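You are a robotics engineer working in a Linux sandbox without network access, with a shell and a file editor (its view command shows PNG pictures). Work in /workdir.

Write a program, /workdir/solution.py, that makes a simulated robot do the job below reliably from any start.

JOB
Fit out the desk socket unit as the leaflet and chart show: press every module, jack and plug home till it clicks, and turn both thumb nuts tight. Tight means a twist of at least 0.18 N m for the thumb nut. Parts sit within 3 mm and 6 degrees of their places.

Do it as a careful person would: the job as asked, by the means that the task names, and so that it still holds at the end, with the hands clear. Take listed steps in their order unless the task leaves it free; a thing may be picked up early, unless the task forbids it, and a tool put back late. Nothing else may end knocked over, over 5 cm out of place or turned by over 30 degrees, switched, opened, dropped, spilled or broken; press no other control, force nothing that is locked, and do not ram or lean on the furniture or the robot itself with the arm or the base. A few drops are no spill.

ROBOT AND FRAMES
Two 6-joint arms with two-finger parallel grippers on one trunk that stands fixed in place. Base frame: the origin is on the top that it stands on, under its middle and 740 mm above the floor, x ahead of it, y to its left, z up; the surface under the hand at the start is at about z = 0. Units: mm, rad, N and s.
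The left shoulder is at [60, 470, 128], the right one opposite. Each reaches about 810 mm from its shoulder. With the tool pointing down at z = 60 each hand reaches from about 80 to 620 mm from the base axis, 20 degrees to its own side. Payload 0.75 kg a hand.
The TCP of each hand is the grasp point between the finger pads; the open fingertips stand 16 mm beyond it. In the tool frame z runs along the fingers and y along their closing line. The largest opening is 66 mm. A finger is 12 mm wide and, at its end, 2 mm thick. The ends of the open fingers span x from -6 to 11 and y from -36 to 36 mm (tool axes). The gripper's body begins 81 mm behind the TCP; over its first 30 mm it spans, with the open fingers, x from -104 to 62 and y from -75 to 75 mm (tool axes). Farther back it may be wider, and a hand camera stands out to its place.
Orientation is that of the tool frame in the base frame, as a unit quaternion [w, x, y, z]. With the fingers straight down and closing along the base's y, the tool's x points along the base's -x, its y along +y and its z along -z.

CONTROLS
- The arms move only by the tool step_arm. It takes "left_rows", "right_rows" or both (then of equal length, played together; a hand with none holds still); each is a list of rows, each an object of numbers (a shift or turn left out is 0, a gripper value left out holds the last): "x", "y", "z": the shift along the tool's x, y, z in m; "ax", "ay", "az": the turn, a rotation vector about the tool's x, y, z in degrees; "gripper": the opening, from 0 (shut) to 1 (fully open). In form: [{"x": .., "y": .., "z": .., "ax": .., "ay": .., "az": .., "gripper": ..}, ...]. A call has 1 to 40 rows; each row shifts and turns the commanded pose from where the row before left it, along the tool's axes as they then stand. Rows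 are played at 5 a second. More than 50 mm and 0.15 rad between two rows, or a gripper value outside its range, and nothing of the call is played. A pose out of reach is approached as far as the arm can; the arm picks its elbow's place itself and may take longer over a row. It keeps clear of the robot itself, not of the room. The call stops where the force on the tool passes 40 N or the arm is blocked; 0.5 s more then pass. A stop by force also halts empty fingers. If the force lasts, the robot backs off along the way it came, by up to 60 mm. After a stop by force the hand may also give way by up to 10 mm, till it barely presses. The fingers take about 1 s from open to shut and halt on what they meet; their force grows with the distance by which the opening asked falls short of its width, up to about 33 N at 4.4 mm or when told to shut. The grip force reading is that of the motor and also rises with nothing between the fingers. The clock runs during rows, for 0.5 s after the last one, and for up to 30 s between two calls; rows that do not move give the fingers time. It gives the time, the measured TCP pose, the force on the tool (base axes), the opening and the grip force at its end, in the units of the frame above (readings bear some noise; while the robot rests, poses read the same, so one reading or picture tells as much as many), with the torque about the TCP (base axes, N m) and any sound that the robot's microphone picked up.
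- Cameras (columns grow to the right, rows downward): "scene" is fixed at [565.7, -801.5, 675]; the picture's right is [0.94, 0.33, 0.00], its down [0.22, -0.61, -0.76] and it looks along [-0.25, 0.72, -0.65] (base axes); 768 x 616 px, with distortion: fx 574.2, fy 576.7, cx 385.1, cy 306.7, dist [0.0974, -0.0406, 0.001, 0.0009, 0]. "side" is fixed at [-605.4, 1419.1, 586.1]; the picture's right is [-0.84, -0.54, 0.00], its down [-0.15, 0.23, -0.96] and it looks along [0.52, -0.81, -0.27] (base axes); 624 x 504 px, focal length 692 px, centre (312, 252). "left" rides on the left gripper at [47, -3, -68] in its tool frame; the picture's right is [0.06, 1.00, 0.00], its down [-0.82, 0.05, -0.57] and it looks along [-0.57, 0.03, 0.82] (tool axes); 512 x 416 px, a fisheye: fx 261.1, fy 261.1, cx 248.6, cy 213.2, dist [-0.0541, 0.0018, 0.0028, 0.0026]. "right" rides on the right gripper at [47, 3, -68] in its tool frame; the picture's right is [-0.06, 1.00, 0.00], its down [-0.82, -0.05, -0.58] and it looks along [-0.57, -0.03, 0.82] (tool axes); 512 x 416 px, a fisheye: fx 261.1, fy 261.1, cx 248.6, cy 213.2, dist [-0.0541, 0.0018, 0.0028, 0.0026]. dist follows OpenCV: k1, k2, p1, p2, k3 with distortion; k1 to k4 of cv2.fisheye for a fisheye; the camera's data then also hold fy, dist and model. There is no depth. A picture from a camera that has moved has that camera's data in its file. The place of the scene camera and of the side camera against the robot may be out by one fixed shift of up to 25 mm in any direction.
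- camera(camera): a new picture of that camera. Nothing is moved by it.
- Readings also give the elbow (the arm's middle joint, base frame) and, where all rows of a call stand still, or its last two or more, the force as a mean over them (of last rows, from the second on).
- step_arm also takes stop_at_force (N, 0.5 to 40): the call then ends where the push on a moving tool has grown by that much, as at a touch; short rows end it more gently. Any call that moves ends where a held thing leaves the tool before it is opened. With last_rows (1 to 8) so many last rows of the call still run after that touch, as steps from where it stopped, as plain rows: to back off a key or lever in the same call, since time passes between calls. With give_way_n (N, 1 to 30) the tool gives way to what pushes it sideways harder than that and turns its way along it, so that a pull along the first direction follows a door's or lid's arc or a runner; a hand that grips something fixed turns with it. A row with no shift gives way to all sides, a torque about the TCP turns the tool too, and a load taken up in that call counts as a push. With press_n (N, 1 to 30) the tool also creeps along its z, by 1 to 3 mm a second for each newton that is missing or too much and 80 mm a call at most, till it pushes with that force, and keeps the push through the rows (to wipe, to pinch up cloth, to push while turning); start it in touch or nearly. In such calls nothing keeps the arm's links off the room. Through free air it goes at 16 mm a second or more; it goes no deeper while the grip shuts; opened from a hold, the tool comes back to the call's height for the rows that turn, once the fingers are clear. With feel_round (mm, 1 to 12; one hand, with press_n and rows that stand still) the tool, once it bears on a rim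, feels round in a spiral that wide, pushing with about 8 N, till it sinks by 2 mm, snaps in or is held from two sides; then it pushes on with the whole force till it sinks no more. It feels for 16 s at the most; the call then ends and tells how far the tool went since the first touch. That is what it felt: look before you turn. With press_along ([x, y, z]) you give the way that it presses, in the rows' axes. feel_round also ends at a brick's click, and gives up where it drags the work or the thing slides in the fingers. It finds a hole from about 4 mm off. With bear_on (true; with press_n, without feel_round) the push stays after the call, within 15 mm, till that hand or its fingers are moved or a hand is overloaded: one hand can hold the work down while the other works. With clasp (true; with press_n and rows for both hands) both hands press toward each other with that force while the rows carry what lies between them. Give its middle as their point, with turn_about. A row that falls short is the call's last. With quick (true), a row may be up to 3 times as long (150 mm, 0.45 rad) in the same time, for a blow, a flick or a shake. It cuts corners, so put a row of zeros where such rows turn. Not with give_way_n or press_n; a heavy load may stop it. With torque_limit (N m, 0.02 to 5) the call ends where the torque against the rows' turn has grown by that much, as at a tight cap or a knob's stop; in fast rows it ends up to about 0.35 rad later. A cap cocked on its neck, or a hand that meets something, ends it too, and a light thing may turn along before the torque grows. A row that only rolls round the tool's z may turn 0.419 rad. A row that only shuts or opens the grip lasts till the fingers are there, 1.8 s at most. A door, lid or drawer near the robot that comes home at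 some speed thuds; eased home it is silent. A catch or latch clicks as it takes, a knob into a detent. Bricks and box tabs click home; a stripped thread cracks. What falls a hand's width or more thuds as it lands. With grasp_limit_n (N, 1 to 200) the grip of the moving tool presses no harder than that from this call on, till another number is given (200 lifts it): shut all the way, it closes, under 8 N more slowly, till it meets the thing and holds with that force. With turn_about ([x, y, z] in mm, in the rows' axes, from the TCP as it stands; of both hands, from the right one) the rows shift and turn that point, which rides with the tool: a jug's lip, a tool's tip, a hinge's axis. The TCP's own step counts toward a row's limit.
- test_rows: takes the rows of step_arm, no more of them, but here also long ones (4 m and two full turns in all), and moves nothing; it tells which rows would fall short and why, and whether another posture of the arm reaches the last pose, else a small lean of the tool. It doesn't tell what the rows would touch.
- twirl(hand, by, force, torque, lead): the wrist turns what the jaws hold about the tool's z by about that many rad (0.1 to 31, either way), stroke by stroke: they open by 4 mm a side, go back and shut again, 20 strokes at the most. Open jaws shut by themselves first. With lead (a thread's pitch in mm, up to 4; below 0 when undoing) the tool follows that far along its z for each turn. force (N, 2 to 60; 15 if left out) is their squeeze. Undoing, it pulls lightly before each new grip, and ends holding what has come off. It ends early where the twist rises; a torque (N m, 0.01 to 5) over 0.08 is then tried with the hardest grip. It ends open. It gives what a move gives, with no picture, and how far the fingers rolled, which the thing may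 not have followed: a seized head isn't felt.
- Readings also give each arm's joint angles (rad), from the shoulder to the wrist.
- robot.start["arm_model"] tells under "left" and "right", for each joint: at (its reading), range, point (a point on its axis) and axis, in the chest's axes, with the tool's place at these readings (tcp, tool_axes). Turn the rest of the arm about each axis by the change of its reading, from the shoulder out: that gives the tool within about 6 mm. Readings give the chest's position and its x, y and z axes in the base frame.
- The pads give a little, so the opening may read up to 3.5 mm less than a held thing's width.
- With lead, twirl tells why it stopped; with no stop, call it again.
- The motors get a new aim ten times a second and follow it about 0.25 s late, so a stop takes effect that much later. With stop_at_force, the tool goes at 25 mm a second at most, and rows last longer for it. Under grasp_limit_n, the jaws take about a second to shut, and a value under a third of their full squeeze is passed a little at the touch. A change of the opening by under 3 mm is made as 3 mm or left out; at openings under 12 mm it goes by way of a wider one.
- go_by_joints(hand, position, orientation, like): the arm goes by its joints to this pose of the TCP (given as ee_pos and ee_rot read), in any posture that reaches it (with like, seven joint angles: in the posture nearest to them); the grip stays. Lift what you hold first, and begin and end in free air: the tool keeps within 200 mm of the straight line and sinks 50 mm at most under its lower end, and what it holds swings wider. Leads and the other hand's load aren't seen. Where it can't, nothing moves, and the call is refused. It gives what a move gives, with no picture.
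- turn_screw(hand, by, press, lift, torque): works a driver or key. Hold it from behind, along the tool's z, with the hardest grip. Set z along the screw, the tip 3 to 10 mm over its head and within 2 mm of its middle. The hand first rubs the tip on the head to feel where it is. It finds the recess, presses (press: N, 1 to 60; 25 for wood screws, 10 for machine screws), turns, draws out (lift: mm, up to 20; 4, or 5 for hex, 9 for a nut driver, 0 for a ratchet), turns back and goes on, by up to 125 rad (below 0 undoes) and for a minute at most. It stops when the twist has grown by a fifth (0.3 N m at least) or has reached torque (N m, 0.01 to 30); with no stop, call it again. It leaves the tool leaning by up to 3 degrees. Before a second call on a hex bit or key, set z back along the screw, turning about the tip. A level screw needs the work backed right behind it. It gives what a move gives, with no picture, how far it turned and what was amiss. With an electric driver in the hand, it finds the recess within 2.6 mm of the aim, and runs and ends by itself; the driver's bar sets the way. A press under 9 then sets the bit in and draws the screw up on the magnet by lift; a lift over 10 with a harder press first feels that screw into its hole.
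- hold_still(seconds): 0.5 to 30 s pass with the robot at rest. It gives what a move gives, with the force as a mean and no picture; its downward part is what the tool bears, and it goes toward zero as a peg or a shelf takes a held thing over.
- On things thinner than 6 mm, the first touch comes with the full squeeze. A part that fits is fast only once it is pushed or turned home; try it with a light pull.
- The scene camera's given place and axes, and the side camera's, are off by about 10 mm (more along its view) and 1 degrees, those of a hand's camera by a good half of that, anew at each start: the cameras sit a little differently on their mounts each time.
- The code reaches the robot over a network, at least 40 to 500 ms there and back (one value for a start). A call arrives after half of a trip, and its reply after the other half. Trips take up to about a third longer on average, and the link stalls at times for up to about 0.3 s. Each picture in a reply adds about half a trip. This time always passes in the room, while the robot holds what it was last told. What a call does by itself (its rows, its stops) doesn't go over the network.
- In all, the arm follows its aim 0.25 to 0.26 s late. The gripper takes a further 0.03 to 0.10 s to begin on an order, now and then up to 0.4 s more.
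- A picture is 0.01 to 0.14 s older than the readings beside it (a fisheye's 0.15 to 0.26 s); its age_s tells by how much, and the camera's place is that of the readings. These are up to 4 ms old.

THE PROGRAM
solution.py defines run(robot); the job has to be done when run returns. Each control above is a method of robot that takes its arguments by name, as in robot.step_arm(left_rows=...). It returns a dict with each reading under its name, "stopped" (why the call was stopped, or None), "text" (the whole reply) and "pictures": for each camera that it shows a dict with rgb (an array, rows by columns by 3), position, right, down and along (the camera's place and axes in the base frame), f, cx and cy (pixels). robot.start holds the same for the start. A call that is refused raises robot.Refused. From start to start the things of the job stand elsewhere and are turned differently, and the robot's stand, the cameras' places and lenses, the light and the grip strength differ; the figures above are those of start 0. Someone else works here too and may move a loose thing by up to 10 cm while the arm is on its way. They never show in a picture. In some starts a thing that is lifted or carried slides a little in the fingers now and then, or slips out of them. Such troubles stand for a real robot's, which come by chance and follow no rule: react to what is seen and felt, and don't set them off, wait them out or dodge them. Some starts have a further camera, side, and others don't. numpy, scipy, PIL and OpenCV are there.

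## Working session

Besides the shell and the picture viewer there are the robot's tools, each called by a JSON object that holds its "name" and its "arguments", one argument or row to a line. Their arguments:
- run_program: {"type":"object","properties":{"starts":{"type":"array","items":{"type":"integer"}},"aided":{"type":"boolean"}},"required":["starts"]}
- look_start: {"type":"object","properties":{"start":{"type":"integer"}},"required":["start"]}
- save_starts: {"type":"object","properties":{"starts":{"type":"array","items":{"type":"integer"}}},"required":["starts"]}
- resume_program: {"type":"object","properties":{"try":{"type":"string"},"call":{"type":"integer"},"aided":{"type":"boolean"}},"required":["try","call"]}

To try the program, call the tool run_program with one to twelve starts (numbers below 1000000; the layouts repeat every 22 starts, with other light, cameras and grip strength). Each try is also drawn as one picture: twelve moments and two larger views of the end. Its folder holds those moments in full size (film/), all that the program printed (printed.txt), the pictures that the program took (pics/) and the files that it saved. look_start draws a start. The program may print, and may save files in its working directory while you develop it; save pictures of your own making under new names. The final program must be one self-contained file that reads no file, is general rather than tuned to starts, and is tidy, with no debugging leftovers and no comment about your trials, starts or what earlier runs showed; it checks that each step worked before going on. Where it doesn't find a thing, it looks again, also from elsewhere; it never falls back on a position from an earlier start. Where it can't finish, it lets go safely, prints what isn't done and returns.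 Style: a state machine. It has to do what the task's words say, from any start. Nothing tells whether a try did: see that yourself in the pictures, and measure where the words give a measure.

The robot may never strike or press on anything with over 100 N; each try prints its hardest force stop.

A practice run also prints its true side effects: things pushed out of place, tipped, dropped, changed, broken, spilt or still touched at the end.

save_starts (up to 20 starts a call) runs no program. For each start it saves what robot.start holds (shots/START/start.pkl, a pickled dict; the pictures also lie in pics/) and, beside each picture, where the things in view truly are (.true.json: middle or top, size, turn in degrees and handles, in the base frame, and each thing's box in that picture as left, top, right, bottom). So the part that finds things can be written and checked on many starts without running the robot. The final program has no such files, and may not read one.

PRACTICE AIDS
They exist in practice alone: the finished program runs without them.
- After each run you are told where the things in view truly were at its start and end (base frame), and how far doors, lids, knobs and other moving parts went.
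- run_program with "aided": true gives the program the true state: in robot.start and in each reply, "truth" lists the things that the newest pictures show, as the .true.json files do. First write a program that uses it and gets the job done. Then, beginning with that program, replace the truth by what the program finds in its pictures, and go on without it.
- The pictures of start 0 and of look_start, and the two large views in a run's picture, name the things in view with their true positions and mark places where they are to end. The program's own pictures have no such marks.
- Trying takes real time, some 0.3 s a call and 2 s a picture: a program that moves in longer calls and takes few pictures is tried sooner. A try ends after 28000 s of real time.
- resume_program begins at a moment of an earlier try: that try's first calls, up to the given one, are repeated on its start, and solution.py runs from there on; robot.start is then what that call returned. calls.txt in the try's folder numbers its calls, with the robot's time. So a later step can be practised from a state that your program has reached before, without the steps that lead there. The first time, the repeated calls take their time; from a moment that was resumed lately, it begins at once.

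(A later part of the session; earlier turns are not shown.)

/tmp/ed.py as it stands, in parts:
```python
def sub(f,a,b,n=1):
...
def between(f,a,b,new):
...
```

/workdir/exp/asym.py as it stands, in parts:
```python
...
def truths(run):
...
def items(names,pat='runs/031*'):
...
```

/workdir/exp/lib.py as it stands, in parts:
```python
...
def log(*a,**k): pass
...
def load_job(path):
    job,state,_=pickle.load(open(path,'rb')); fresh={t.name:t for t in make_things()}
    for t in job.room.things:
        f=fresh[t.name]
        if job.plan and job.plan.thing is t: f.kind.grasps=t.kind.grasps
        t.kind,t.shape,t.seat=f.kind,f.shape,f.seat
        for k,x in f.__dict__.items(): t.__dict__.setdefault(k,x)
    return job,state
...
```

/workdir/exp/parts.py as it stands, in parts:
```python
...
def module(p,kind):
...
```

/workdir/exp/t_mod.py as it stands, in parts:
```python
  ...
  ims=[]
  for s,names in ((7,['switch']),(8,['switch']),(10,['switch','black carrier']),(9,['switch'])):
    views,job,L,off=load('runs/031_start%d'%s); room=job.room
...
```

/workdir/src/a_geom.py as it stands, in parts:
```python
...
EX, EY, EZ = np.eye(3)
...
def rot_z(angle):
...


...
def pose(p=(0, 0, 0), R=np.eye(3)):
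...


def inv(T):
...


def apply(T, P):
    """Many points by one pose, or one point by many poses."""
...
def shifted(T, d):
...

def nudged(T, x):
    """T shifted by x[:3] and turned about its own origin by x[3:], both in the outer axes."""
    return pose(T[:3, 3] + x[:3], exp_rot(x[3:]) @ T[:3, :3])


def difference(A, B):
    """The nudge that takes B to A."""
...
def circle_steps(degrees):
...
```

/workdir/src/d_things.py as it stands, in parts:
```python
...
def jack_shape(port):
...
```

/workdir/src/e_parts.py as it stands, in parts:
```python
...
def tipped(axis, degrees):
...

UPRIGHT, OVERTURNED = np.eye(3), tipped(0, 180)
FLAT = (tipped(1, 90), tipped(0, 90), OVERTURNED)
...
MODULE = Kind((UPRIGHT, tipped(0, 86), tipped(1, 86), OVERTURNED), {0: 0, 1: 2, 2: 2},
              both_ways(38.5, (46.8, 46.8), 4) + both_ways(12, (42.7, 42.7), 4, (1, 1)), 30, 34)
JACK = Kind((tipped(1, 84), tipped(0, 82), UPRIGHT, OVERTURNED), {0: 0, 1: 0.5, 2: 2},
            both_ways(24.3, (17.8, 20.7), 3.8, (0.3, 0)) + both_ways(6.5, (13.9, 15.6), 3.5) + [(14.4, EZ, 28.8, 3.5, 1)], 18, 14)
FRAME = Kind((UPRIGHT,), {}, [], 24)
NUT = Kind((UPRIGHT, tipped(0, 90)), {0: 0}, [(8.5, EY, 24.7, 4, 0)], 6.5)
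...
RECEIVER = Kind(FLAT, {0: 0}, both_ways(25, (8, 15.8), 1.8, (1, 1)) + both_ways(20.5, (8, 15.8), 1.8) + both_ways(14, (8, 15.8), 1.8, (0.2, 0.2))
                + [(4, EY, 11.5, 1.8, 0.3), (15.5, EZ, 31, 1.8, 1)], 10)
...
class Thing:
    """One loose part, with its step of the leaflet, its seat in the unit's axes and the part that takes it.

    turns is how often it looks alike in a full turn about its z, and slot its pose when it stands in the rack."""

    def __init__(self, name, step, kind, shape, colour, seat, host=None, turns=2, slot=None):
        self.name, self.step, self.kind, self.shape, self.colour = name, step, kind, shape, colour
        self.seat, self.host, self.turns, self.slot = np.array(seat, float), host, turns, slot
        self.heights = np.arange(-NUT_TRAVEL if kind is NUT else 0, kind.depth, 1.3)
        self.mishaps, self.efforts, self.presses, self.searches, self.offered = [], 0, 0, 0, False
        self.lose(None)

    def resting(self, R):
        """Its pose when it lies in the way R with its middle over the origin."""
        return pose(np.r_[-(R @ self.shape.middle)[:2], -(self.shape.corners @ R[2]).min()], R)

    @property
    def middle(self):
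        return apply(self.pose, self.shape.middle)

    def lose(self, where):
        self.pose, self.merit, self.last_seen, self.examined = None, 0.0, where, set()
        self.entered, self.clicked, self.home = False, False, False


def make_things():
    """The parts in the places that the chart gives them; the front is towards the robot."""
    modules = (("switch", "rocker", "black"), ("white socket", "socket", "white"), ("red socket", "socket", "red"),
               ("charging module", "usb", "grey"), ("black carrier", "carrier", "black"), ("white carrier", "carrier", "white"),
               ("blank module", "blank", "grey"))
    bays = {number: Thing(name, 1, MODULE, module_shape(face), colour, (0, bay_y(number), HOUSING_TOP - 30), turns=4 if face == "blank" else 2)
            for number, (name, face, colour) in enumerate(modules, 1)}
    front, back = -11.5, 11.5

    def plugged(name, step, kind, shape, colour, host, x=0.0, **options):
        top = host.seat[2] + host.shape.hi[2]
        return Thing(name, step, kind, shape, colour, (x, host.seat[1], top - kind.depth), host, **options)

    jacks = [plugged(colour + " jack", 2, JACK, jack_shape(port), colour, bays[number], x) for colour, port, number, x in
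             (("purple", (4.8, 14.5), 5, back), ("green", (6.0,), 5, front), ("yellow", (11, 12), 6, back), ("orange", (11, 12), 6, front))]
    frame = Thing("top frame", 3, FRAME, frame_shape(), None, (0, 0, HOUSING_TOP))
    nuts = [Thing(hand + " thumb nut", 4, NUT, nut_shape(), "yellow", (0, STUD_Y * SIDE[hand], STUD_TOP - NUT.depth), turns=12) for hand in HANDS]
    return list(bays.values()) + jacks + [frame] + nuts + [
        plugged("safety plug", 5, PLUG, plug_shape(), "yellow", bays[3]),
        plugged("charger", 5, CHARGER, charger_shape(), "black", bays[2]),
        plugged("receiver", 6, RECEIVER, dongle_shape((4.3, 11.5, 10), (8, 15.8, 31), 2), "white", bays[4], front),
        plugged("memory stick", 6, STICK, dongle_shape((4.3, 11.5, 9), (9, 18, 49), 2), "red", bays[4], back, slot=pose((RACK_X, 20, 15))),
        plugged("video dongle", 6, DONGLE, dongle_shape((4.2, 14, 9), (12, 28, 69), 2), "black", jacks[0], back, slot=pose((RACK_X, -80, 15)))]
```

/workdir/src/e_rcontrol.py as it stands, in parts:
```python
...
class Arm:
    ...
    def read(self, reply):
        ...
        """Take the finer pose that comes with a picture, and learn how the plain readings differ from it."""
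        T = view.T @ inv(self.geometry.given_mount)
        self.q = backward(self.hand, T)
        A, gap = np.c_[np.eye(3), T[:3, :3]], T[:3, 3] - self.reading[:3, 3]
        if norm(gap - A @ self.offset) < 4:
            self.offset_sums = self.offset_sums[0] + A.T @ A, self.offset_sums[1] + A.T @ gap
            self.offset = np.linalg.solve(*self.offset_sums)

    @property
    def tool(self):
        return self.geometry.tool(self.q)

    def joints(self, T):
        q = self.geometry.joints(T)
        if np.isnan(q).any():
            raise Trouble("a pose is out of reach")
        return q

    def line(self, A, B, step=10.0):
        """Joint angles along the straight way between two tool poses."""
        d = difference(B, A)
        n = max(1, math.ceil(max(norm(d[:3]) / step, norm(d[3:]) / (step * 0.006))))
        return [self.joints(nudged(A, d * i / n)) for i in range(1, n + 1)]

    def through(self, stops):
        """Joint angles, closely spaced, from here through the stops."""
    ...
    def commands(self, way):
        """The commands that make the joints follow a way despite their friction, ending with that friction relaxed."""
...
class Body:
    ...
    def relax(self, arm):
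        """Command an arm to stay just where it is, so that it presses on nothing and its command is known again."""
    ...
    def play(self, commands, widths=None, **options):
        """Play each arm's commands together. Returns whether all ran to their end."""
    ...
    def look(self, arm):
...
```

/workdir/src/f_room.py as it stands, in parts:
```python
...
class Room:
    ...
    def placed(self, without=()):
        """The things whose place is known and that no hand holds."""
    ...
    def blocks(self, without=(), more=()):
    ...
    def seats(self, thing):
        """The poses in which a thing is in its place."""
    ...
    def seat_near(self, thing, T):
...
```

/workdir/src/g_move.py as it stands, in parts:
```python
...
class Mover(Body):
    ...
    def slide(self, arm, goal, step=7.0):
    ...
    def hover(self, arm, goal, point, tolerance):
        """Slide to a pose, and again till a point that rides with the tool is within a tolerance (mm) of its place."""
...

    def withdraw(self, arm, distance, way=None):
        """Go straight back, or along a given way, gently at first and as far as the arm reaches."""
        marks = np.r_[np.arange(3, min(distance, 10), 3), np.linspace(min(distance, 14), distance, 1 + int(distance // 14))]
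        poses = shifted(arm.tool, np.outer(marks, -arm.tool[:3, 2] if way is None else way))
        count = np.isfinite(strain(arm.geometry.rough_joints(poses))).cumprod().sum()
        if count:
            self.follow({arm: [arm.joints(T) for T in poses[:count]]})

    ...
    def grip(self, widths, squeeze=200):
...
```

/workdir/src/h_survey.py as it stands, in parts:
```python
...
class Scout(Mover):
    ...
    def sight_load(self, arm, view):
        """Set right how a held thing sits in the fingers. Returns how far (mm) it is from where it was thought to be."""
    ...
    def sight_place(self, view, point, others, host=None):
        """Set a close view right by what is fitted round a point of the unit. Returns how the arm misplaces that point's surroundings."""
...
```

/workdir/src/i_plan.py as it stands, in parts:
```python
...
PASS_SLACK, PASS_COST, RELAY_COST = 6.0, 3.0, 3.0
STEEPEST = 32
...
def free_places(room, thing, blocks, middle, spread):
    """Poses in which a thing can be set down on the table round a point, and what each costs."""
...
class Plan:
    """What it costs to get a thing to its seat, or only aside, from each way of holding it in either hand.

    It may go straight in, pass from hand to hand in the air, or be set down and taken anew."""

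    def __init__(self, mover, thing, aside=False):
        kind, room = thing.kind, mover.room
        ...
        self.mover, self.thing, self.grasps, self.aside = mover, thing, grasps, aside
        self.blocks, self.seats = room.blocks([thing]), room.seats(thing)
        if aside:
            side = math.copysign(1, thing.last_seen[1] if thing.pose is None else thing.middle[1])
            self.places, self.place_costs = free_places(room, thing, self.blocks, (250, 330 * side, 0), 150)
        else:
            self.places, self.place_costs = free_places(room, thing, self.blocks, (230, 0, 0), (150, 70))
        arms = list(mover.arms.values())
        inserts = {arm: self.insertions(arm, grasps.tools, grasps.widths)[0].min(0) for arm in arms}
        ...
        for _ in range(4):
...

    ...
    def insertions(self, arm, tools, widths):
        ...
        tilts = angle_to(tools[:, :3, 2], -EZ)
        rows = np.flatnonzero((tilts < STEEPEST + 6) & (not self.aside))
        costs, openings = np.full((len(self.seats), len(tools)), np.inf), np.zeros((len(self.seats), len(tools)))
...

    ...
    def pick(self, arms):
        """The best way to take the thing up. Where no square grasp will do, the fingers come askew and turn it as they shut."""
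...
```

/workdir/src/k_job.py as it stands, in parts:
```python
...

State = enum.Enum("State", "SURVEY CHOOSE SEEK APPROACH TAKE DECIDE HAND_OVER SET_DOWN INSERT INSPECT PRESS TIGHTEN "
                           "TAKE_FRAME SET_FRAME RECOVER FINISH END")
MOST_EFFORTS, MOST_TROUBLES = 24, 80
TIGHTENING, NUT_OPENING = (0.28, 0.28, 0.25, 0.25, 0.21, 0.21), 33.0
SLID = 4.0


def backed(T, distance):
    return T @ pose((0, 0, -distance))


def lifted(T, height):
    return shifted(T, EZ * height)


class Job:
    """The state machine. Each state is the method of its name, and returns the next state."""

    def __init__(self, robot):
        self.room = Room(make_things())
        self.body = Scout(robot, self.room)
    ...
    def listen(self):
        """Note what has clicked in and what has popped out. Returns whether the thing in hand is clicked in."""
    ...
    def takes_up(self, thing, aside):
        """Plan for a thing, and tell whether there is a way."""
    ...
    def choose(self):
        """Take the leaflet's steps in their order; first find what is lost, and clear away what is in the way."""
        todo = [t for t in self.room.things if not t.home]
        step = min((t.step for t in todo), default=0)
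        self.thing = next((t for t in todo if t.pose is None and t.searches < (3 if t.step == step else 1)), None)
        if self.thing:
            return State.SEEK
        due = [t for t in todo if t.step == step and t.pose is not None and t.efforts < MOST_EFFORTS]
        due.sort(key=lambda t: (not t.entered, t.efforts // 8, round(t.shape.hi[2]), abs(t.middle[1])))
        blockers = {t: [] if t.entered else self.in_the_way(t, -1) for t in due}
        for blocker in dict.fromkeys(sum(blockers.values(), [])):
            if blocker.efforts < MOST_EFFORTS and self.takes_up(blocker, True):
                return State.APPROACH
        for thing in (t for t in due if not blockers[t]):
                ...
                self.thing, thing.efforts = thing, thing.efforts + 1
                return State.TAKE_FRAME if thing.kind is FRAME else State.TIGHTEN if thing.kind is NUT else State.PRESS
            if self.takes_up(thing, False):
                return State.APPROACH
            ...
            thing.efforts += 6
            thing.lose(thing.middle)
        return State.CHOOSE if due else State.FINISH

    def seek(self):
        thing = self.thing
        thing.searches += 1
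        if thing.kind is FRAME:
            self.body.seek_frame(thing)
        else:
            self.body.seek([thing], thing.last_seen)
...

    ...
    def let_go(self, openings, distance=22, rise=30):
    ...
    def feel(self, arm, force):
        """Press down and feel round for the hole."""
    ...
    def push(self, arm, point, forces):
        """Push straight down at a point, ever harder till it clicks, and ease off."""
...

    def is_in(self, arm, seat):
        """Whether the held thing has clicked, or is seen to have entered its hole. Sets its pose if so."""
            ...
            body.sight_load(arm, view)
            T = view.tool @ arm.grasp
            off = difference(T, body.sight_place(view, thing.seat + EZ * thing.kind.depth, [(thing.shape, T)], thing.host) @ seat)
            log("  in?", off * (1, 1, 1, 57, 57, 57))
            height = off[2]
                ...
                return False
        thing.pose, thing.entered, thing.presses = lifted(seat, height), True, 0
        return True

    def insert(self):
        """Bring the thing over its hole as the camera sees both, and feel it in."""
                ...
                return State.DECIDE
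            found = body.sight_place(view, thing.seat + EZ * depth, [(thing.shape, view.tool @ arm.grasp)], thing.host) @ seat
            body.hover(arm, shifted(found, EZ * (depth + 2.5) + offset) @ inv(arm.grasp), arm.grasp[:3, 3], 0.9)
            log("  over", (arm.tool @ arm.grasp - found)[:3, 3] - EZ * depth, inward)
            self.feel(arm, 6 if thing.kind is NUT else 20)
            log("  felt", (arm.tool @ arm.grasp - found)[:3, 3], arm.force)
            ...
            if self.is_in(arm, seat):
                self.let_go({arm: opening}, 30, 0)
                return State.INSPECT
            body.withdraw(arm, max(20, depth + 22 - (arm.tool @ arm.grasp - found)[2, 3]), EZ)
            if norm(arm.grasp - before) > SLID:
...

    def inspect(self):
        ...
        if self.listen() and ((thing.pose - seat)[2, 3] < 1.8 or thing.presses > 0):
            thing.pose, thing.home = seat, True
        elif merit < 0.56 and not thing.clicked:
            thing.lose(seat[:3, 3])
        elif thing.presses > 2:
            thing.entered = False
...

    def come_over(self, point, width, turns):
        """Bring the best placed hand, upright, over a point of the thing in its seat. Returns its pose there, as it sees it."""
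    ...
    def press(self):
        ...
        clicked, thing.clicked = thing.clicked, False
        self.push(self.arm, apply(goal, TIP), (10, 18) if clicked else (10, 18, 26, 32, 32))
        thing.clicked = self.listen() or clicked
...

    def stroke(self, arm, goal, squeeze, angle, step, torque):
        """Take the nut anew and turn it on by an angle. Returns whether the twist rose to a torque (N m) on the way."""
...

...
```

```bash
cd /workdir; cat > exp/hts.py <<'E'
import sys; sys.path.insert(0,'/workdir/exp')
from asym import *
for run in sorted(glob.glob('/workdir/runs/031*'),key=lambda r:int(r.split('start')[-1])):
    tr=truths(run); L=open(run+'/log.txt').read().split('\n')
    snaps=[int(l.split()[0]) for l in L if 'snap' in l]
    print(run[-8:])
    last={}
    for n in sorted(tr):
        T=tr[n]; T=T['things'] if isinstance(T,dict) else T
        hosts=[t for t in T if t['name'] in('jack carrier','charging module') and abs(t['centre'][2]-29)<2]
        for t in T:
            if 'jack' in t['name'] and 'carrier' not in t['name'] or t['name'] in('memory stick','receiver dongle'):
                for h in hosts:
                    d=np.array(t['centre'])-h['centre']
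                    if norm(d[:2])<15 and t['tilt']<5 and t['foot_top_z'][0]<47:
                        key=(t['name'],round(d[0]/11.5),h['centre'][1]//10)
                        val=(t['foot_top_z'][0],t['centre'][2])
                        if last.get(key)!=val: print('  ',n,t['name'][:7],'back' if d[0]>0 else 'front','host',h['yaw'],h['foot_top_z'],val,'snaps',[s for s in snaps if n-14<s<=n])
                        last[key]=val
E
python exp/hts.py
```

```text
1_start0
   337 audio j front host -90.0 [8.0, 50.0] (33.0, 48.0) snaps []
   350 audio j front host -90.0 [8.0, 50.0] (32.0, 47.0) snaps [350]
   384 network front host 90.0 [8.0, 50.0] (32.0, 47.0) snaps []
   527 video j back host -90.0 [8.0, 50.0] (33.0, 48.0) snaps []
   538 video j back host -90.0 [8.0, 50.0] (33.0, 47.0) snaps [538]
   539 video j back host -90.0 [8.0, 50.0] (32.0, 47.0) snaps [538]
   570 network back host 90.0 [8.0, 50.0] (32.0, 47.0) snaps []
1_start2
   315 network back host 90.0 [8.0, 50.0] (32.0, 47.0) snaps []
   461 video j back host 90.0 [8.0, 50.0] (32.0, 47.0) snaps []
   615 network front host 90.0 [8.0, 50.0] (32.0, 47.0) snaps []
   688 audio j front host 90.0 [8.0, 50.0] (32.0, 47.0) snaps []
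1_start3
   314 video j back host 90.0 [8.0, 50.0] (32.0, 47.0) snaps []
   315 video j back host 90.0 [8.0, 50.0] (33.0, 47.0) snaps []
   317 video j back host 90.0 [8.0, 50.0] (32.0, 47.0) snaps []
   445 network back host -90.0 [8.0, 50.0] (32.0, 47.0) snaps [445]
   480 network front host -90.0 [8.0, 50.0] (32.0, 47.0) snaps [480]
   513 audio j front host 90.0 [8.0, 50.0] (32.0, 47.0) snaps []
   704 audio j front host 90.0 [8.0, 50.0] (33.0, 47.0) snaps []
   706 audio j front host 90.0 [8.0, 50.0] (32.0, 47.0) snaps []
1_start4
   318 audio j front host -90.0 [8.0, 50.0] (46.0, 61.0) snaps []
   329 audio j front host -90.0 [8.0, 50.0] (32.0, 47.0) snaps [329]
   371 video j back host -90.0 [8.0, 50.0] (32.0, 47.0) snaps [371]
   417 network front host -90.0 [8.0, 50.0] (32.0, 47.0) snaps [417]
   452 network back host -90.0 [8.0, 50.0] (32.0, 47.0) snaps [452]
1_start6
   275 video j back host 90.0 [8.0, 50.0] (32.0, 47.0) snaps []
   427 network front host -90.0 [8.0, 50.0] (32.0, 47.0) snaps [427]
   459 network back host -90.0 [8.0, 50.0] (32.0, 47.0) snaps [459]
   492 audio j front host 90.0 [8.0, 50.0] (32.0, 47.0) snaps []
   666 video j back host 90.0 [8.0, 50.0] (33.0, 47.0) snaps []
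   675 video j back host 90.0 [8.0, 50.0] (32.0, 47.0) snaps []
1_start7
1_start8
   316 network back host -90.0 [8.0, 50.0] (32.0, 47.0) snaps [316]
   351 video j back host -90.0 [8.0, 50.0] (33.0, 48.0) snaps []
   363 video j back host -90.0 [8.0, 50.0] (32.0, 47.0) snaps [363]
   395 network front host -90.0 [8.0, 50.0] (32.0, 47.0) snaps [395]
   430 audio j front host -90.0 [8.0, 50.0] (32.0, 47.0) snaps [430]
   792 memory  back host -90.0 [8.0, 50.0] (41.0, 66.0) snaps [792]
1_start9
   305 network back host -90.0 [8.0, 50.0] (32.0, 47.0) snaps [305]
   356 network front host -90.0 [8.0, 50.0] (33.0, 48.0) snaps []
   367 network front host -90.0 [8.0, 50.0] (32.0, 47.0) snaps [367]
   400 audio j front host -90.0 [8.0, 50.0] (33.0, 48.0) snaps []
   411 audio j front host -90.0 [8.0, 50.0] (32.0, 47.0) snaps [411]
   459 video j back host -90.0 [8.0, 50.0] (33.0, 48.0) snaps []
   471 video j back host -90.0 [8.0, 50.0] (32.0, 47.0) snaps [471]
   879 receive back host -90.0 [8.0, 50.0] (41.0, 57.0) snaps []
_start10
_start11
   319 video j back host 90.0 [8.0, 50.0] (32.0, 47.0) snaps []
   406 audio j front host 90.0 [8.0, 50.0] (32.0, 47.0) snaps []
   483 network back host -90.0 [8.0, 50.0] (32.0, 47.0) snaps [483]
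   547 network front host -90.0 [8.0, 50.0] (32.0, 47.0) snaps [547]
```

```bash
cd /workdir; cat > /tmp/a.py <<'E'
import sys; sys.path.insert(0,'/workdir/exp')
from asym import *
for run in sorted(glob.glob('/workdir/runs/031*'),key=lambda r:int(r.split('start')[-1])):
    tr=truths(run); L=open(run+'/log.txt').read().split('\n')
    k=next((i for i,l in enumerate(L) if re.search(r'APPROACH \w+ jack',l)),None)
    hosts={}
    for n in sorted(tr):
        T=tr[n]; T=T['things'] if isinstance(T,dict) else T
        for t in T:
            if t['name'] in('jack carrier','charging module') and abs(t['centre'][2]-29)<2: hosts[t['name'][:4],t['centre'][1]//8*8]=t['yaw']
    print(run[-8:],k and L[k][:50],sorted(hosts.items(),key=lambda h:-h[0][1]))
E
python /tmp/a.py; grep -h "heard" runs/0*/log.txt | sed 's/.*heard/heard/' | cut -c1-90 | sort | uniq -c | sort -rn | head -20; ./lg 031_start8 775 800
```

```text
1_start0 307 816 37 APPROACH green jack [(('char', 112.0), -180.0), (('char', -16.0), -90.0), (('jack', -64.0), -90.0), (('jack', -112.0), 90.0)]
1_start2 288 691 78 APPROACH yellow jack [(('jack', -72.0), -45.0), (('char', -72.0), -90.0), (('jack', -120.0), 90.0), (('jack', -168.0), 90.0)]
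1_start3 286 617 41 APPROACH purple jack [(('jack', -40.0), -45.0), (('char', -72.0), 90.0), (('jack', -120.0), 90.0), (('jack', -168.0), -90.0)]
1_start4 292 747 42 APPROACH green jack [(('char', 32.0), 90.0), (('jack', -16.0), -90.0), (('jack', -64.0), -90.0)]
1_start6 245 563 34 APPROACH purple jack [(('char', -16.0), -90.0), (('jack', -64.0), 90.0), (('jack', -112.0), -90.0)]
1_start7 None [(('jack', 72.0), 180.0), (('char', -72.0), 90.0), (('jack', -120.0), -90.0), (('jack', -168.0), -90.0)]
1_start8 287 687 51 APPROACH yellow jack [(('char', -16.0), -90.0), (('jack', -64.0), -90.0), (('jack', -112.0), -90.0)]
1_start9 276 600 36 APPROACH yellow jack [(('char', -16.0), -90.0), (('jack', -64.0), -90.0), (('jack', -112.0), -90.0)]
_start10 None [(('char', -72.0), -90.0), (('jack', -168.0), -90.0), (('jack', -336.0), 135.0), (('jack', -432.0), 0.0)]
_start11 277 616 38 APPROACH purple jack [(('char', -16.0), 90.0), (('jack', -64.0), 90.0), (('jack', -112.0), -90.0)]
     51 heard: snap | stopped in row 3 (right hand): it sank and bears again, or is held from two 
     35 heard: snap
     25 heard: snap | stopped in row 3 (left hand): it sank and bears again, or is held from two s
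      1 heard: thud
      1 heard: pop | stopped in row 5 (right hand): the force on the tool passed its limit at 42 N
776   lying 0.82 0.67 [0.1 -0.4 0.0 -0.0 -0.1 0.3]
778   shut 7.8 9 [0.8 2.0 0.1]
780   load 0.79 0.63 [0.4 0.6 0.3] [-0.4 0.9 0.2] 7.8
780   next 0.2 right tilt 1
780   INSERT memory stick
783   load 0.77 0.58 [-1.1 -0.3 3.1] [0.2 1.5 -0.1] 7.8
784   next 0.1 right tilt 2
784   INSERT memory stick
787   load 0.80 0.72 [-0.2 -0.1 0.4] [0.1 0.3 -0.0] 7.8
791   over [0.0 0.5 3.9] [-0.5 -0.8 0.0]
792   TEXT [0.4, 0.5, -7.8] | heard: snap | sank
793   felt [0.6 2.4 -3.1] [-0.4 1.5 0.3]
795   INSPECT memory stick
796   seated 0.75 0.60 [0.5 0.7 -1.1 -0.4 0.3 0.3]
797   pick 0.2 right site 27.0 12 open 28.0 tilt 0 skew 0 [233.3 -93.2 49.7]
799   lying 0.57 0.58 [-0.2 0.2 -0.0 -0.1 0.1 0.1]
799   pick 0.2 right site 27.0 12 open 28.0 tilt 0 skew 0 [233.0 -93.0 49.6]
```

```bash
cd /workdir; cp -r src /workdir/old/src_0530; cat exp/ed.py; cat > /tmp/e1.py <<'E'
import sys; sys.path.insert(0,'/workdir/exp')
from ed import *
# things
sub('e_parts','''    turns is how often it looks alike in a full turn about its z, and slot its pose when it stands in the rack."""''',
'''    turns is how often it looks alike in a full turn about its z, and slot its pose when it stands in the rack.
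    A module with two like holes latches each of its parts in one of them only. It is proven once a trial fit has shown
    that it stands the right way round."""''')
sub('e_parts','''        self.mishaps, self.efforts, self.presses, self.searches, self.offered = [], 0, 0, 0, False
''','''        self.mishaps, self.efforts, self.presses, self.searches, self.offered = [], 0, 0, 0, False
        self.proven = True
''')
sub('e_parts','''    def lose(self, where):''','''    @property
    def on_trial(self):
        return bool(self.host) and not self.host.proven and self.kind is not RECEIVER

    @property
    def stage(self):
        """When it is due: trial fits come straight after the modules."""
        return 1.5 if self.on_trial else self.step

    def lose(self, where):''')
sub('e_parts','''        top = host.seat[2] + host.shape.hi[2]
''','''        top = host.seat[2] + host.shape.hi[2]
        host.proven = not (x and host.kind is MODULE)
''')
sub('e_parts','''    jacks = [plugged(colour + " jack", 2, JACK, jack_shape(port), colour, bays[number], x) for colour, port, number, x in
             (("purple", (4.8, 14.5), 5, back), ("green", (6.0,), 5, front), ("yellow", (11, 12), 6, back), ("orange", (11, 12), 6, front))]''',
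'''    ports = (("purple", (4.8, 14.5), 5, back), ("green", (6.0,), 5, front), ("yellow", (11, 12), 6, back), ("orange", (11, 12), 6, front))
    jacks = [plugged(colour + " jack", 2, JACK, jack_shape(port), colour, bays[number], x, slot=pose((RACK_X, 75 + 50 * k, RACK_TOP - JACK.depth)))
             for k, (colour, port, number, x) in enumerate(ports)]''')
# plan
sub('i_plan','''        self.blocks, self.seats = room.blocks([thing]), room.seats(thing)
        if aside:
            side = math.copysign(1, thing.last_seen[1] if thing.pose is None else thing.middle[1])
            self.places, self.place_costs = free_places(room, thing, self.blocks, (250, 330 * side, 0), 150)
''','''        self.blocks, self.seats = room.blocks([thing]), room.seats(thing)
        if aside:
            side = math.copysign(1, thing.last_seen[1] if thing.pose is None else thing.middle[1])
            self.places, self.place_costs = free_places(room, thing, self.blocks, (250, 330 * side, 0), 150)
            if thing.slot is not None:
                self.seats, self.place_costs = room.unit @ thing.slot @ pose(R=rot_z(circle_steps(180))), self.place_costs + RELAY_COST
''')
sub('i_plan','''(tilts < STEEPEST + 6) & (not self.aside))''','''(tilts < STEEPEST + 6) & (not self.aside or self.thing.slot is not None))''')
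sub('i_plan','''    """What it costs to get a thing to its seat, or only aside, from each way of holding it in either hand.''','''    """What it costs to get a thing to its seat, or only aside (into the rack, if it can), from each way of holding it in either hand.''')
# job
sub('k_job','''INSERT INSPECT PRESS TIGHTEN "''','''INSERT INSPECT PRESS GAUGE TIGHTEN "''')
between('k_job','''        todo = [t for t in self.room.things if not t.home]
        step = min(''','''        blockers = {''','''        todo = [t for t in self.room.things if not t.home]
        stage = min((t.stage for t in todo), default=0)
        self.thing = next((t for t in todo if t.pose is None and t.searches < (3 if t.stage == stage else 1)), None)
        if self.thing:
            return State.SEEK
        for thing in (t for t in self.room.placed() if t.entered and t.host and t.efforts < MOST_EFFORTS):
            if (thing.host.misplaced or thing.stage > FRAME_STEP >= stage > 0) and self.takes_up(thing, True):
                return State.APPROACH
        due = [t for t in todo if t.stage == stage and t.pose is not None and t.efforts < MOST_EFFORTS]
        due.sort(key=lambda t: (not t.entered, t.efforts // 8, round(t.shape.hi[2]), abs(t.middle[1])))
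''')
sub('k_job','''                return State.TAKE_FRAME if thing.kind is FRAME else State.TIGHTEN if thing.kind is NUT else State.PRESS
''','''                doubtful = thing.host and thing.host.twofold and not thing.clicked and (thing.presses == 2 or thing.on_trial and not thing.presses)
                return {FRAME: State.TAKE_FRAME, NUT: State.TIGHTEN}.get(thing.kind, State.GAUGE if doubtful else State.PRESS)
''')
E
echo
```

```text
def sub(f,a,b,n=1):
    p='/workdir/'+f; s=open(p).read()
    assert s.count(a)>=1,(f,a[:60],'missing'); assert n==0 or s.count(a)==n,(f,a[:60],s.count(a))
    open(p,'w').write(s.replace(a,b))
def between(f,a,b,new):
    p='/workdir/'+f; s=open(p).read(); i=s.index(a); j=s.index(b,i+1) if b else len(s)
    open(p,'w').write(s[:i]+new+s[j:])
```

```bash
cd /workdir; cat > /tmp/e1.py <<'E'
import sys; sys.path.insert(0,'/workdir/exp')
from ed import *
P,L,J='src/e_parts.py','src/i_plan.py','src/k_job.py'
sub(P,'''    turns is how often it looks alike in a full turn about its z, and slot its pose when it stands in the rack."""''',
'''    turns is how often it looks alike in a full turn about its z, and slot its pose when it stands in the rack.
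    A twofold module has two like holes, each with a catch for one part only; it is proven when a trial fit has shown
    that it stands the right way round."""''')
sub(P,'''        self.mishaps, self.efforts, self.presses, self.searches, self.offered = [], 0, 0, 0, False
''','''        self.mishaps, self.efforts, self.presses, self.searches, self.offered = [], 0, 0, 0, False
        self.twofold, self.proven = False, False
''')
sub(P,'''    def lose(self, where):''','''    @property
    def on_trial(self):
        return bool(self.host) and self.host.twofold and not self.host.proven and self.kind is not RECEIVER

    @property
    def stage(self):
        """When it is due: trial fits come straight after the modules."""
        return 1.5 if self.on_trial else self.step

    def lose(self, where):''')
sub(P,'''        top = host.seat[2] + host.shape.hi[2]
''','''        top, host.twofold = host.seat[2] + host.shape.hi[2], host.kind is MODULE and x != 0
''')
sub(P,'''    jacks = [plugged(colour + " jack", 2, JACK, jack_shape(port), colour, bays[number], x) for colour, port, number, x in
             (("purple", (4.8, 14.5), 5, back), ("green", (6.0,), 5, front), ("yellow", (11, 12), 6, back), ("orange", (11, 12), 6, front))]''',
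'''    ports = (("purple", (4.8, 14.5), 5, back), ("green", (6.0,), 5, front), ("yellow", (11, 12), 6, back), ("orange", (11, 12), 6, front))
    jacks = [plugged(colour + " jack", 2, JACK, jack_shape(port), colour, bays[number], x, slot=pose((RACK_X, 75 + 50 * k, RACK_TOP - JACK.depth)))
             for k, (colour, port, number, x) in enumerate(ports)]''')
sub(P,'Thing("top frame", 3,','Thing("top frame", FRAME_STEP,')
sub(P,'''UPRIGHT, OVERTURNED = np''','''FRAME_STEP = 3
UPRIGHT, OVERTURNED = np''')
sub(L,'''(250, 330 * side, 0), 150)
''','''(250, 330 * side, 0), 150)
            if thing.slot is not None:
                self.seats, self.place_costs = room.unit @ thing.slot @ pose(R=rot_z(circle_steps(180))), self.place_costs + RELAY_COST
''')
sub(L,'''(tilts < STEEPEST + 6) & (not self.aside))''','''(tilts < STEEPEST + 6) & (not self.aside or self.thing.slot is not None))''')
sub(L,'''or only aside, from each''','''or only aside (into the rack, if it can), from each''')
sub(J,'''INSERT INSPECT PRESS TIGHTEN "''','''INSERT INSPECT PRESS GAUGE TIGHTEN "''')
between(J,'''        step = min(''','''        due.sort(''','''        stage = min((t.stage for t in todo), default=math.inf)
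        self.thing = next((t for t in todo if t.pose is None and t.searches < (3 if t.stage == stage else 1)), None)
        if self.thing:
            return State.SEEK
        for thing in (t for t in self.room.placed() if t.entered and t.host and t.efforts < MOST_EFFORTS):
            if (not thing.host.entered or thing.stage > FRAME_STEP >= stage) and self.takes_up(thing, True):
                return State.APPROACH
        due = [t for t in todo if t.stage == stage and t.pose is not None and t.efforts < MOST_EFFORTS]
''')
sub(J,'''                return State.TAKE_FRAME if thing.kind is FRAME else State.TIGHTEN if thing.kind is NUT else State.PRESS
''','''                doubtful = thing.host and thing.host.twofold and not thing.clicked and (thing.on_trial or thing.presses)
                return {FRAME: State.TAKE_FRAME, NUT: State.TIGHTEN}.get(thing.kind, State.GAUGE if doubtful else State.PRESS)
''')
sub(J,'''        thing.searches += 1
''','''        thing.searches += 1
        if thing.twofold:
            thing.proven, thing.turns = False, 2
''')
sub(J,'''        thing.lose(thing.middle)
        body.withdraw(arm, 60, EZ)
        body.sight_load(arm, body.look(arm))''','''        where, thing.pose = thing.middle, None
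        body.withdraw(arm, 60, EZ)
        self.listen()
        thing.lose(where)
        body.sight_load(arm, body.look(arm))''')
sub(J,'''    def is_in(self, arm, seat):''','''    def sight_hole(self, view, seat):
        """Where the arm has to put its load for it to be at seat, by a view of both."""
        thing, mouth = self.thing, apply(inv(self.room.unit), seat[:3, 3]) + EZ * self.thing.kind.depth
        return self.body.sight_place(view, mouth, [(thing.shape, view.tool @ self.arm.grasp)], None if self.plan.aside else thing.host) @ seat

    def is_in(self, arm, seat):''')
sub(J,'''            T = view.tool @ arm.grasp
            off = difference(T, body.sight_place(view, thing.seat + EZ * thing.kind.depth, [(thing.shape, T)], thing.host) @ seat)
''','''            off = difference(view.tool @ arm.grasp, self.sight_hole(view, seat))
''')
sub(J,'''        thing.pose, thing.entered, thing.presses = lifted(seat, height), True, 0
''','''        thing.pose, thing.merit, thing.entered, thing.presses = lifted(seat, max(height, 0)), SURE, not self.plan.aside, 0
''')
sub(J,'''            found = body.sight_place(view, thing.seat + EZ * depth, [(thing.shape, view.tool @ arm.grasp)], thing.host) @ seat
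''','''            found = self.sight_hole(view, seat)
''')
sub(J,'''self.feel(arm, 6 if thing.kind is NUT else 20)''','''self.feel(arm, 2 if thing.on_trial else 6 if thing.kind is NUT or self.plan.aside else 20)''')
sub(J,'''                self.let_go({arm: opening}, 30, 0)
                return State.INSPECT
''','''                self.let_go({arm: opening}, 30, 25 * self.plan.aside)
                return State.CHOOSE if self.plan.aside else State.INSPECT
''')
sub(J,'''            thing.pose, thing.home = seat, True
        elif merit''','''            thing.pose, thing.home = seat, True
            if thing.host:
                thing.host.proven = True
        elif merit''')
sub(J,'''    def stroke(self''','''    def gauge(self):
        """Feel how high a part stands in a twofold module. In its own hole it rests on the catch, or else clicks when pressed;
        if it does neither, the module has to be turned round."""
        body, thing, host = self.body, self.thing, self.thing.host
        thing.presses += 1
        goal, arm = self.come_over(EZ * thing.shape.hi[2], MODULE.straddle, (0, 180)), self.arm
        goal, rise = lifted(goal, (self.room.seat_near(thing, thing.pose) - thing.pose)[2, 3]), thing.shape.hi[2] - thing.kind.depth
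        face = body.touch(arm, lifted(goal, -rise))
        body.slide(arm, lifted(goal, 12))
        body.grip({arm: thing.kind.straddle})
        goal = lifted(goal, face + rise - apply(goal, TIP)[2])
        proud = body.touch(arm, goal) - face - rise
        log("  proud %.2f" % proud)
        if not (thing.on_trial and CATCH[0] < proud < CATCH[1]):
            self.push(arm, apply(goal, TIP), PRESSES)
            proud = body.touch(arm, goal) - face - rise
            log("  proud %.2f" % proud)
        host.proven = self.listen() or -1.5 < proud < CATCH[1]
        if -1.5 < proud < CATCH[0] and not thing.clicked:
            host.pose, host.turns, host.entered, host.home = self.room.seats(host)[0] @ pose(R=tipped(2, 180)), 1, False, False
        body.withdraw(arm, 30)
        body.grip({arm: 50})
        return State.INSPECT

    def stroke(self''')
sub(J,'(10, 18) if clicked else (10, 18, 26, 32, 32))','PRESSES[:2] if clicked else PRESSES)')
sub(J,'''SLID = 4.0
''','''SLID = 4.0
PRESSES = (10, 18, 26, 32, 32)
CATCH = (0.45, 2.0)
''')
sub('src/g_move.py','''    def withdraw(self''','''    def touch(self, arm, goal):
        """Bring the fingertips lightly down on what they would meet at about a pose, and return their height."""
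        self.hover(arm, lifted(goal, 4), TIP, 1.2)
        way, heights = arm.line(arm.tool, lifted(goal, -1), 1.0), []
        for depth in range(2, 8):
            self.play({arm: arm.commands(way)[:-1]})
            heights.append(apply(arm.tool, TIP)[2])
            log("  touch", depth, "%.2f" % (heights[-1] - apply(goal, TIP)[2]), arm.force)
            if heights[-1] - apply(goal, TIP)[2] + depth - 1 > 2 and len(heights) > 1 and heights[-2] - heights[-1] < 0.3:
                break
            way = [arm.joints(lifted(goal, -depth))]
        return heights[-1]

    def withdraw(self''')
between(J,'def backed(','class Job','')
sub('src/a_geom.py','''def nudged(''','''def lifted(T, height):
    return shifted(T, EZ * height)


def backed(T, distance):
    return T @ pose((0, 0, -distance))


def nudged(''')
sub('exp/lib.py',"t.kind,t.shape,t.seat=f.kind,f.shape,f.seat","t.kind,t.shape,t.seat,t.slot=f.kind,f.shape,f.seat,f.slot")
E
python /tmp/e1.py; ls runs/031_start4/st | sort -n | tr '\n' ' '; ./lg 031_start4 280 295 xxxx; sed -n 1,5p runs/031_start4/calls.txt; grep -n "^29[0-3]" runs/031_start4/calls.txt
```

```text
66.pkl 75.pkl 86.pkl 96.pkl 105.pkl 116.pkl 125.pkl 155.pkl 166.pkl 174.pkl 183.pkl 186.pkl 199.pkl 208.pkl 218.pkl 227.pkl 238.pkl 249.pkl 258.pkl 267.pkl 270.pkl 282.pkl 292.pkl 301.pkl 313.pkl 334.pkl 344.pkl 352.pkl 364.pkl 376.pkl 385.pkl 392.pkl 400.pkl 412.pkl 422.pkl 431.pkl 445.pkl 457.pkl 495.pkl 504.pkl 511.pkl 520.pkl 533.pkl 580.pkl 590.pkl 604.pkl 655.pkl 663.pkl 677.pkl 689.pkl 699.pkl 706.pkl 715.pkl 723.pkl 745.pkl 747.pkl 749.pkl 751.pkl 753.pkl 755.pkl 757.pkl 759.pkl 761.pkl 763.pkl 765.pkl 767.pkl 769.pkl 771.pkl 773.pkl 775.pkl 777.pkl 779.pkl 781.pkl 783.pkl 280   INSPECT switch
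281   place 0.51 414 [0.1 -0.5 -0.1]
281   seated 0.75 0.74 [0.0 -0.7 0.5 -0.9 0.1 0.3]
282   CHOOSE switch
282   PRESS switch
284   place 0.58 362 [0.1 -0.1 0.0]
284   seated 0.69 0.54 [-0.8 -0.6 1.8 0.0 0.4 0.5]
286   push 10 52.4 [1.6 -1.7 7.3]
287   TEXT heard: snap
287   push 18 51.3 [1.8 -1.6 18.6]
290   INSPECT switch
291   place 0.57 358 [0.1 -0.3 0.2]
291   seated 0.76 0.71 [-0.0 -0.1 -1.3 -0.2 1.1 0.1]
292   CHOOSE switch
292   APPROACH green jack
292   pick 7.8 right site 6.5 15.6 open 31.6 tilt 36 skew 0 [110.3 -128.8 8.4]
295   lying 0.87 0.74 [-0.1 -0.9 0.0 -0.0 -0.2 -0.9]
295   TAKE green jack
295   pick 7.9 right site 6.5 15.6 open 31.6 tilt 36 skew 0 [110.4 -129.7 8.4]
1 1.2 s go_by_joints
2 2.4 s go_by_joints
3 6.1 s step_arm
4 9.1 s step_arm
5 9.4 s camera
290:290 743.6 s step_arm
291:291 744.1 s camera
292:292 746.8 s step_arm
293:293 751.3 s step_arm
```

```bash
cd /workdir; cat > exp/lab_gauge.py <<'E'
import lib
from lib import *
def patch(job):
    log=lambda *a: lib.log(*a)
    th={t.name:t for t in job.room.things}; body=job.body
    def go(thing,aside=False):
        if not job.takes_up(thing,aside): log('NO WAY',thing.name); return
        state=State.APPROACH
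        while state is not State.CHOOSE:
            log(state.name,thing.name)
            try: state=getattr(job,state.name.lower())()
            except Trouble as t: log('TROUBLE',t); state=State.RECOVER
            job.listen()
        log('RESULT',thing.name,thing.entered,thing.clicked)
    def gauge(thing,times=2,ramp=False):
        job.thing=thing
        for k in range(times):
            goal=job.come_over(EZ*thing.shape.hi[2],34,(0,180)); arm=job.arm
            goal,rise=lifted(goal,(job.room.seat_near(thing,thing.pose)-thing.pose)[2,3]),thing.shape.hi[2]-thing.kind.depth
            face=body.touch(arm,lifted(goal,-rise)); body.slide(arm,lifted(goal,12)); body.grip({arm:thing.kind.straddle})
            goal=lifted(goal,face+rise-apply(goal,TIP)[2])
            log('PROUD',thing.name,'%.2f'%(body.touch(arm,goal)-face-rise),job.listen())
            if ramp and k==times-1:
                for d in range(3,20):
                    body.play({arm:arm.commands([arm.joints(lifted(goal,-d))])[:-1]})
                    log('  ramp',d,'%.2f'%(apply(arm.tool,TIP)[2]-face-rise),arm.force)
                    if job.listen(): break
                body.relax(arm)
                log('PROUD after','%.2f'%(body.touch(arm,goal)-face-rise),job.listen())
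            body.withdraw(arm,30); body.grip({arm:50})
    def run(state):
        stick,jack,usb,black=th['memory stick'],th['purple jack'],th['charging module'],th['black carrier']
        go(stick); gauge(stick,2,True)
        stick.seat=stick.seat*(-1,1,1); stick.entered=False; go(stick); gauge(stick,2,True)
        go(stick,True); stick.seat=stick.seat*(-1,1,1)
        usb.pose,usb.turns,usb.entered,usb.home=job.room.seats(usb)[0]@pose(R=tipped(2,180)),1,False,False
        go(usb)
        jack.seat=jack.seat*(-1,1,1); go(jack); gauge(jack,2)
        jack.seat=jack.seat*(-1,1,1); jack.entered=False; go(jack); gauge(jack,2,True)
        go(jack,True); body.look(job.arm)
    job.run=run
E
cat > solution.py <<'E'
import sys; sys.path.insert(0,'/workdir/exp')
import dev, lab_gauge
def run(robot): dev.run(robot,'031_start4/st/292.pkl',lab_gauge.patch)
E
python -c "
import sys; sys.path.insert(0,'exp')
from lib import *
job,s=load_job('runs/031_start4/st/292.pkl')
th={t.name:t for t in job.room.things}
print([(t.name,t.twofold,t.stage) for t in job.room.things])
print(job.takes_up(th['memory stick'],False),job.plan.pick(job.arms).cost,job.takes_up(th['memory stick'],True),job.plan.pick(job.arms).cost)
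usb=th['charging module']; usb.pose,usb.turns,usb.entered,usb.home=job.room.seats(usb)[0]@pose(R=tipped(2,180)),1,False,False
print(job.takes_up(usb,False),job.plan.pick(job.arms).cost)
"
```

```text
[('switch', False, 1), ('white socket', False, 1), ('red socket', False, 1), ('charging module', True, 1), ('black carrier', True, 1), ('white carrier', True, 1), ('blank module', False, 1), ('purple jack', False, 1.5), ('green jack', False, 1.5), ('yellow jack', False, 1.5), ('orange jack', False, 1.5), ('top frame', False, 3), ('left thumb nut', False, 4), ('right thumb nut', False, 4), ('safety plug', False, 5), ('charger', False, 5), ('receiver', False, 6), ('memory stick', False, 1.5), ('video dongle', False, 6)]
True 1.1503698854063162 True 1.1751327776087122
True 0.46581751932810983
```

{"name": "resume_program", "arguments": {
  "try": "031_start4",
  "call": 292,
  "aided": true
}}

```text
start 4: the program ran to its end; ended at 1578 s after 374 calls; force stops 3, the hardest at 50 N; side effects: none; picture: runs/032_start4/film.png
truly, at the start (base frame, mm): top frame middle [395.0, 35.0, 17.0], turned -90.0 degrees; switch module middle [94.0, -28.0, 24.0], turned 169.0 degrees; socket module middle [263.0, 332.0, 21.0], turned -46.0 degrees; socket module middle [53.0, -294.0, 21.0], turned -121.0 degrees; charging module middle [103.0, 174.0, 21.0], turned 13.0 degrees; jack carrier middle [224.0, -127.0, 21.0], turned -178.0 degrees; jack carrier middle [83.0, 323.0, 21.0], turned 105.0 degrees; blank module middle [340.0, 434.0, 21.0], turned -66.0 degrees; network jack middle [345.0, 362.0, 9.0], turned 125.0 degrees; video jack middle [295.0, 266.0, 11.0], turned 176.0 degrees; network jack middle [393.0, 288.0, 9.0], turned -106.0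 degrees; audio jack middle [113.0, -129.0, 9.0], turned -170.0 degrees; memory stick middle [185.0, 55.0, 40.0], turned -90.0 degrees; receiver dongle middle [220.0, -292.0, 4.0], turned 131.0 degrees; video dongle middle [185.0, -45.0, 50.0], turned -90.0 degrees; phone charger middle [239.0, -20.0, 12.0], turned 173.0 degrees
truly, at the end (base frame, mm): top frame middle [395.0, 35.0, 17.0], turned -90.0 degrees; switch module middle [295.0, 179.0, 32.0], turned 90.0 degrees; socket module middle [295.0, 131.0, 29.0], turned -90.0 degrees; socket module middle [295.0, 83.0, 29.0], turned 90.0 degrees; charging module middle [295.0, 35.0, 30.0], turned -90.0 degrees; jack carrier middle [117.0, 77.0, 23.0], turned -80.0 degrees; jack carrier middle [295.0, -61.0, 29.0], turned -90.0 degrees; blank module middle [295.0, -109.0, 29.0], turned 90.0 degrees; network jack middle [345.0, 362.0, 9.0], turned 125.0 degrees; video jack middle [131.0, 62.0, 24.0], turned -80.0 degrees; network jack middle [393.0, 288.0, 9.0], turned -106.0 degrees; audio jack middle [113.0, -129.0, 9.0], turned -170.0 degrees; memory stick middle [184.0, 56.0, 40.0], turned -89.0 degrees; receiver dongle middle [220.0, -292.0, 4.0], turned 131.0 degrees; video dongle middle [185.0, -45.0, 50.0], turned -90.0 degrees; phone charger middle [239.0, -20.0, 12.0], turned 173.0 degrees
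```

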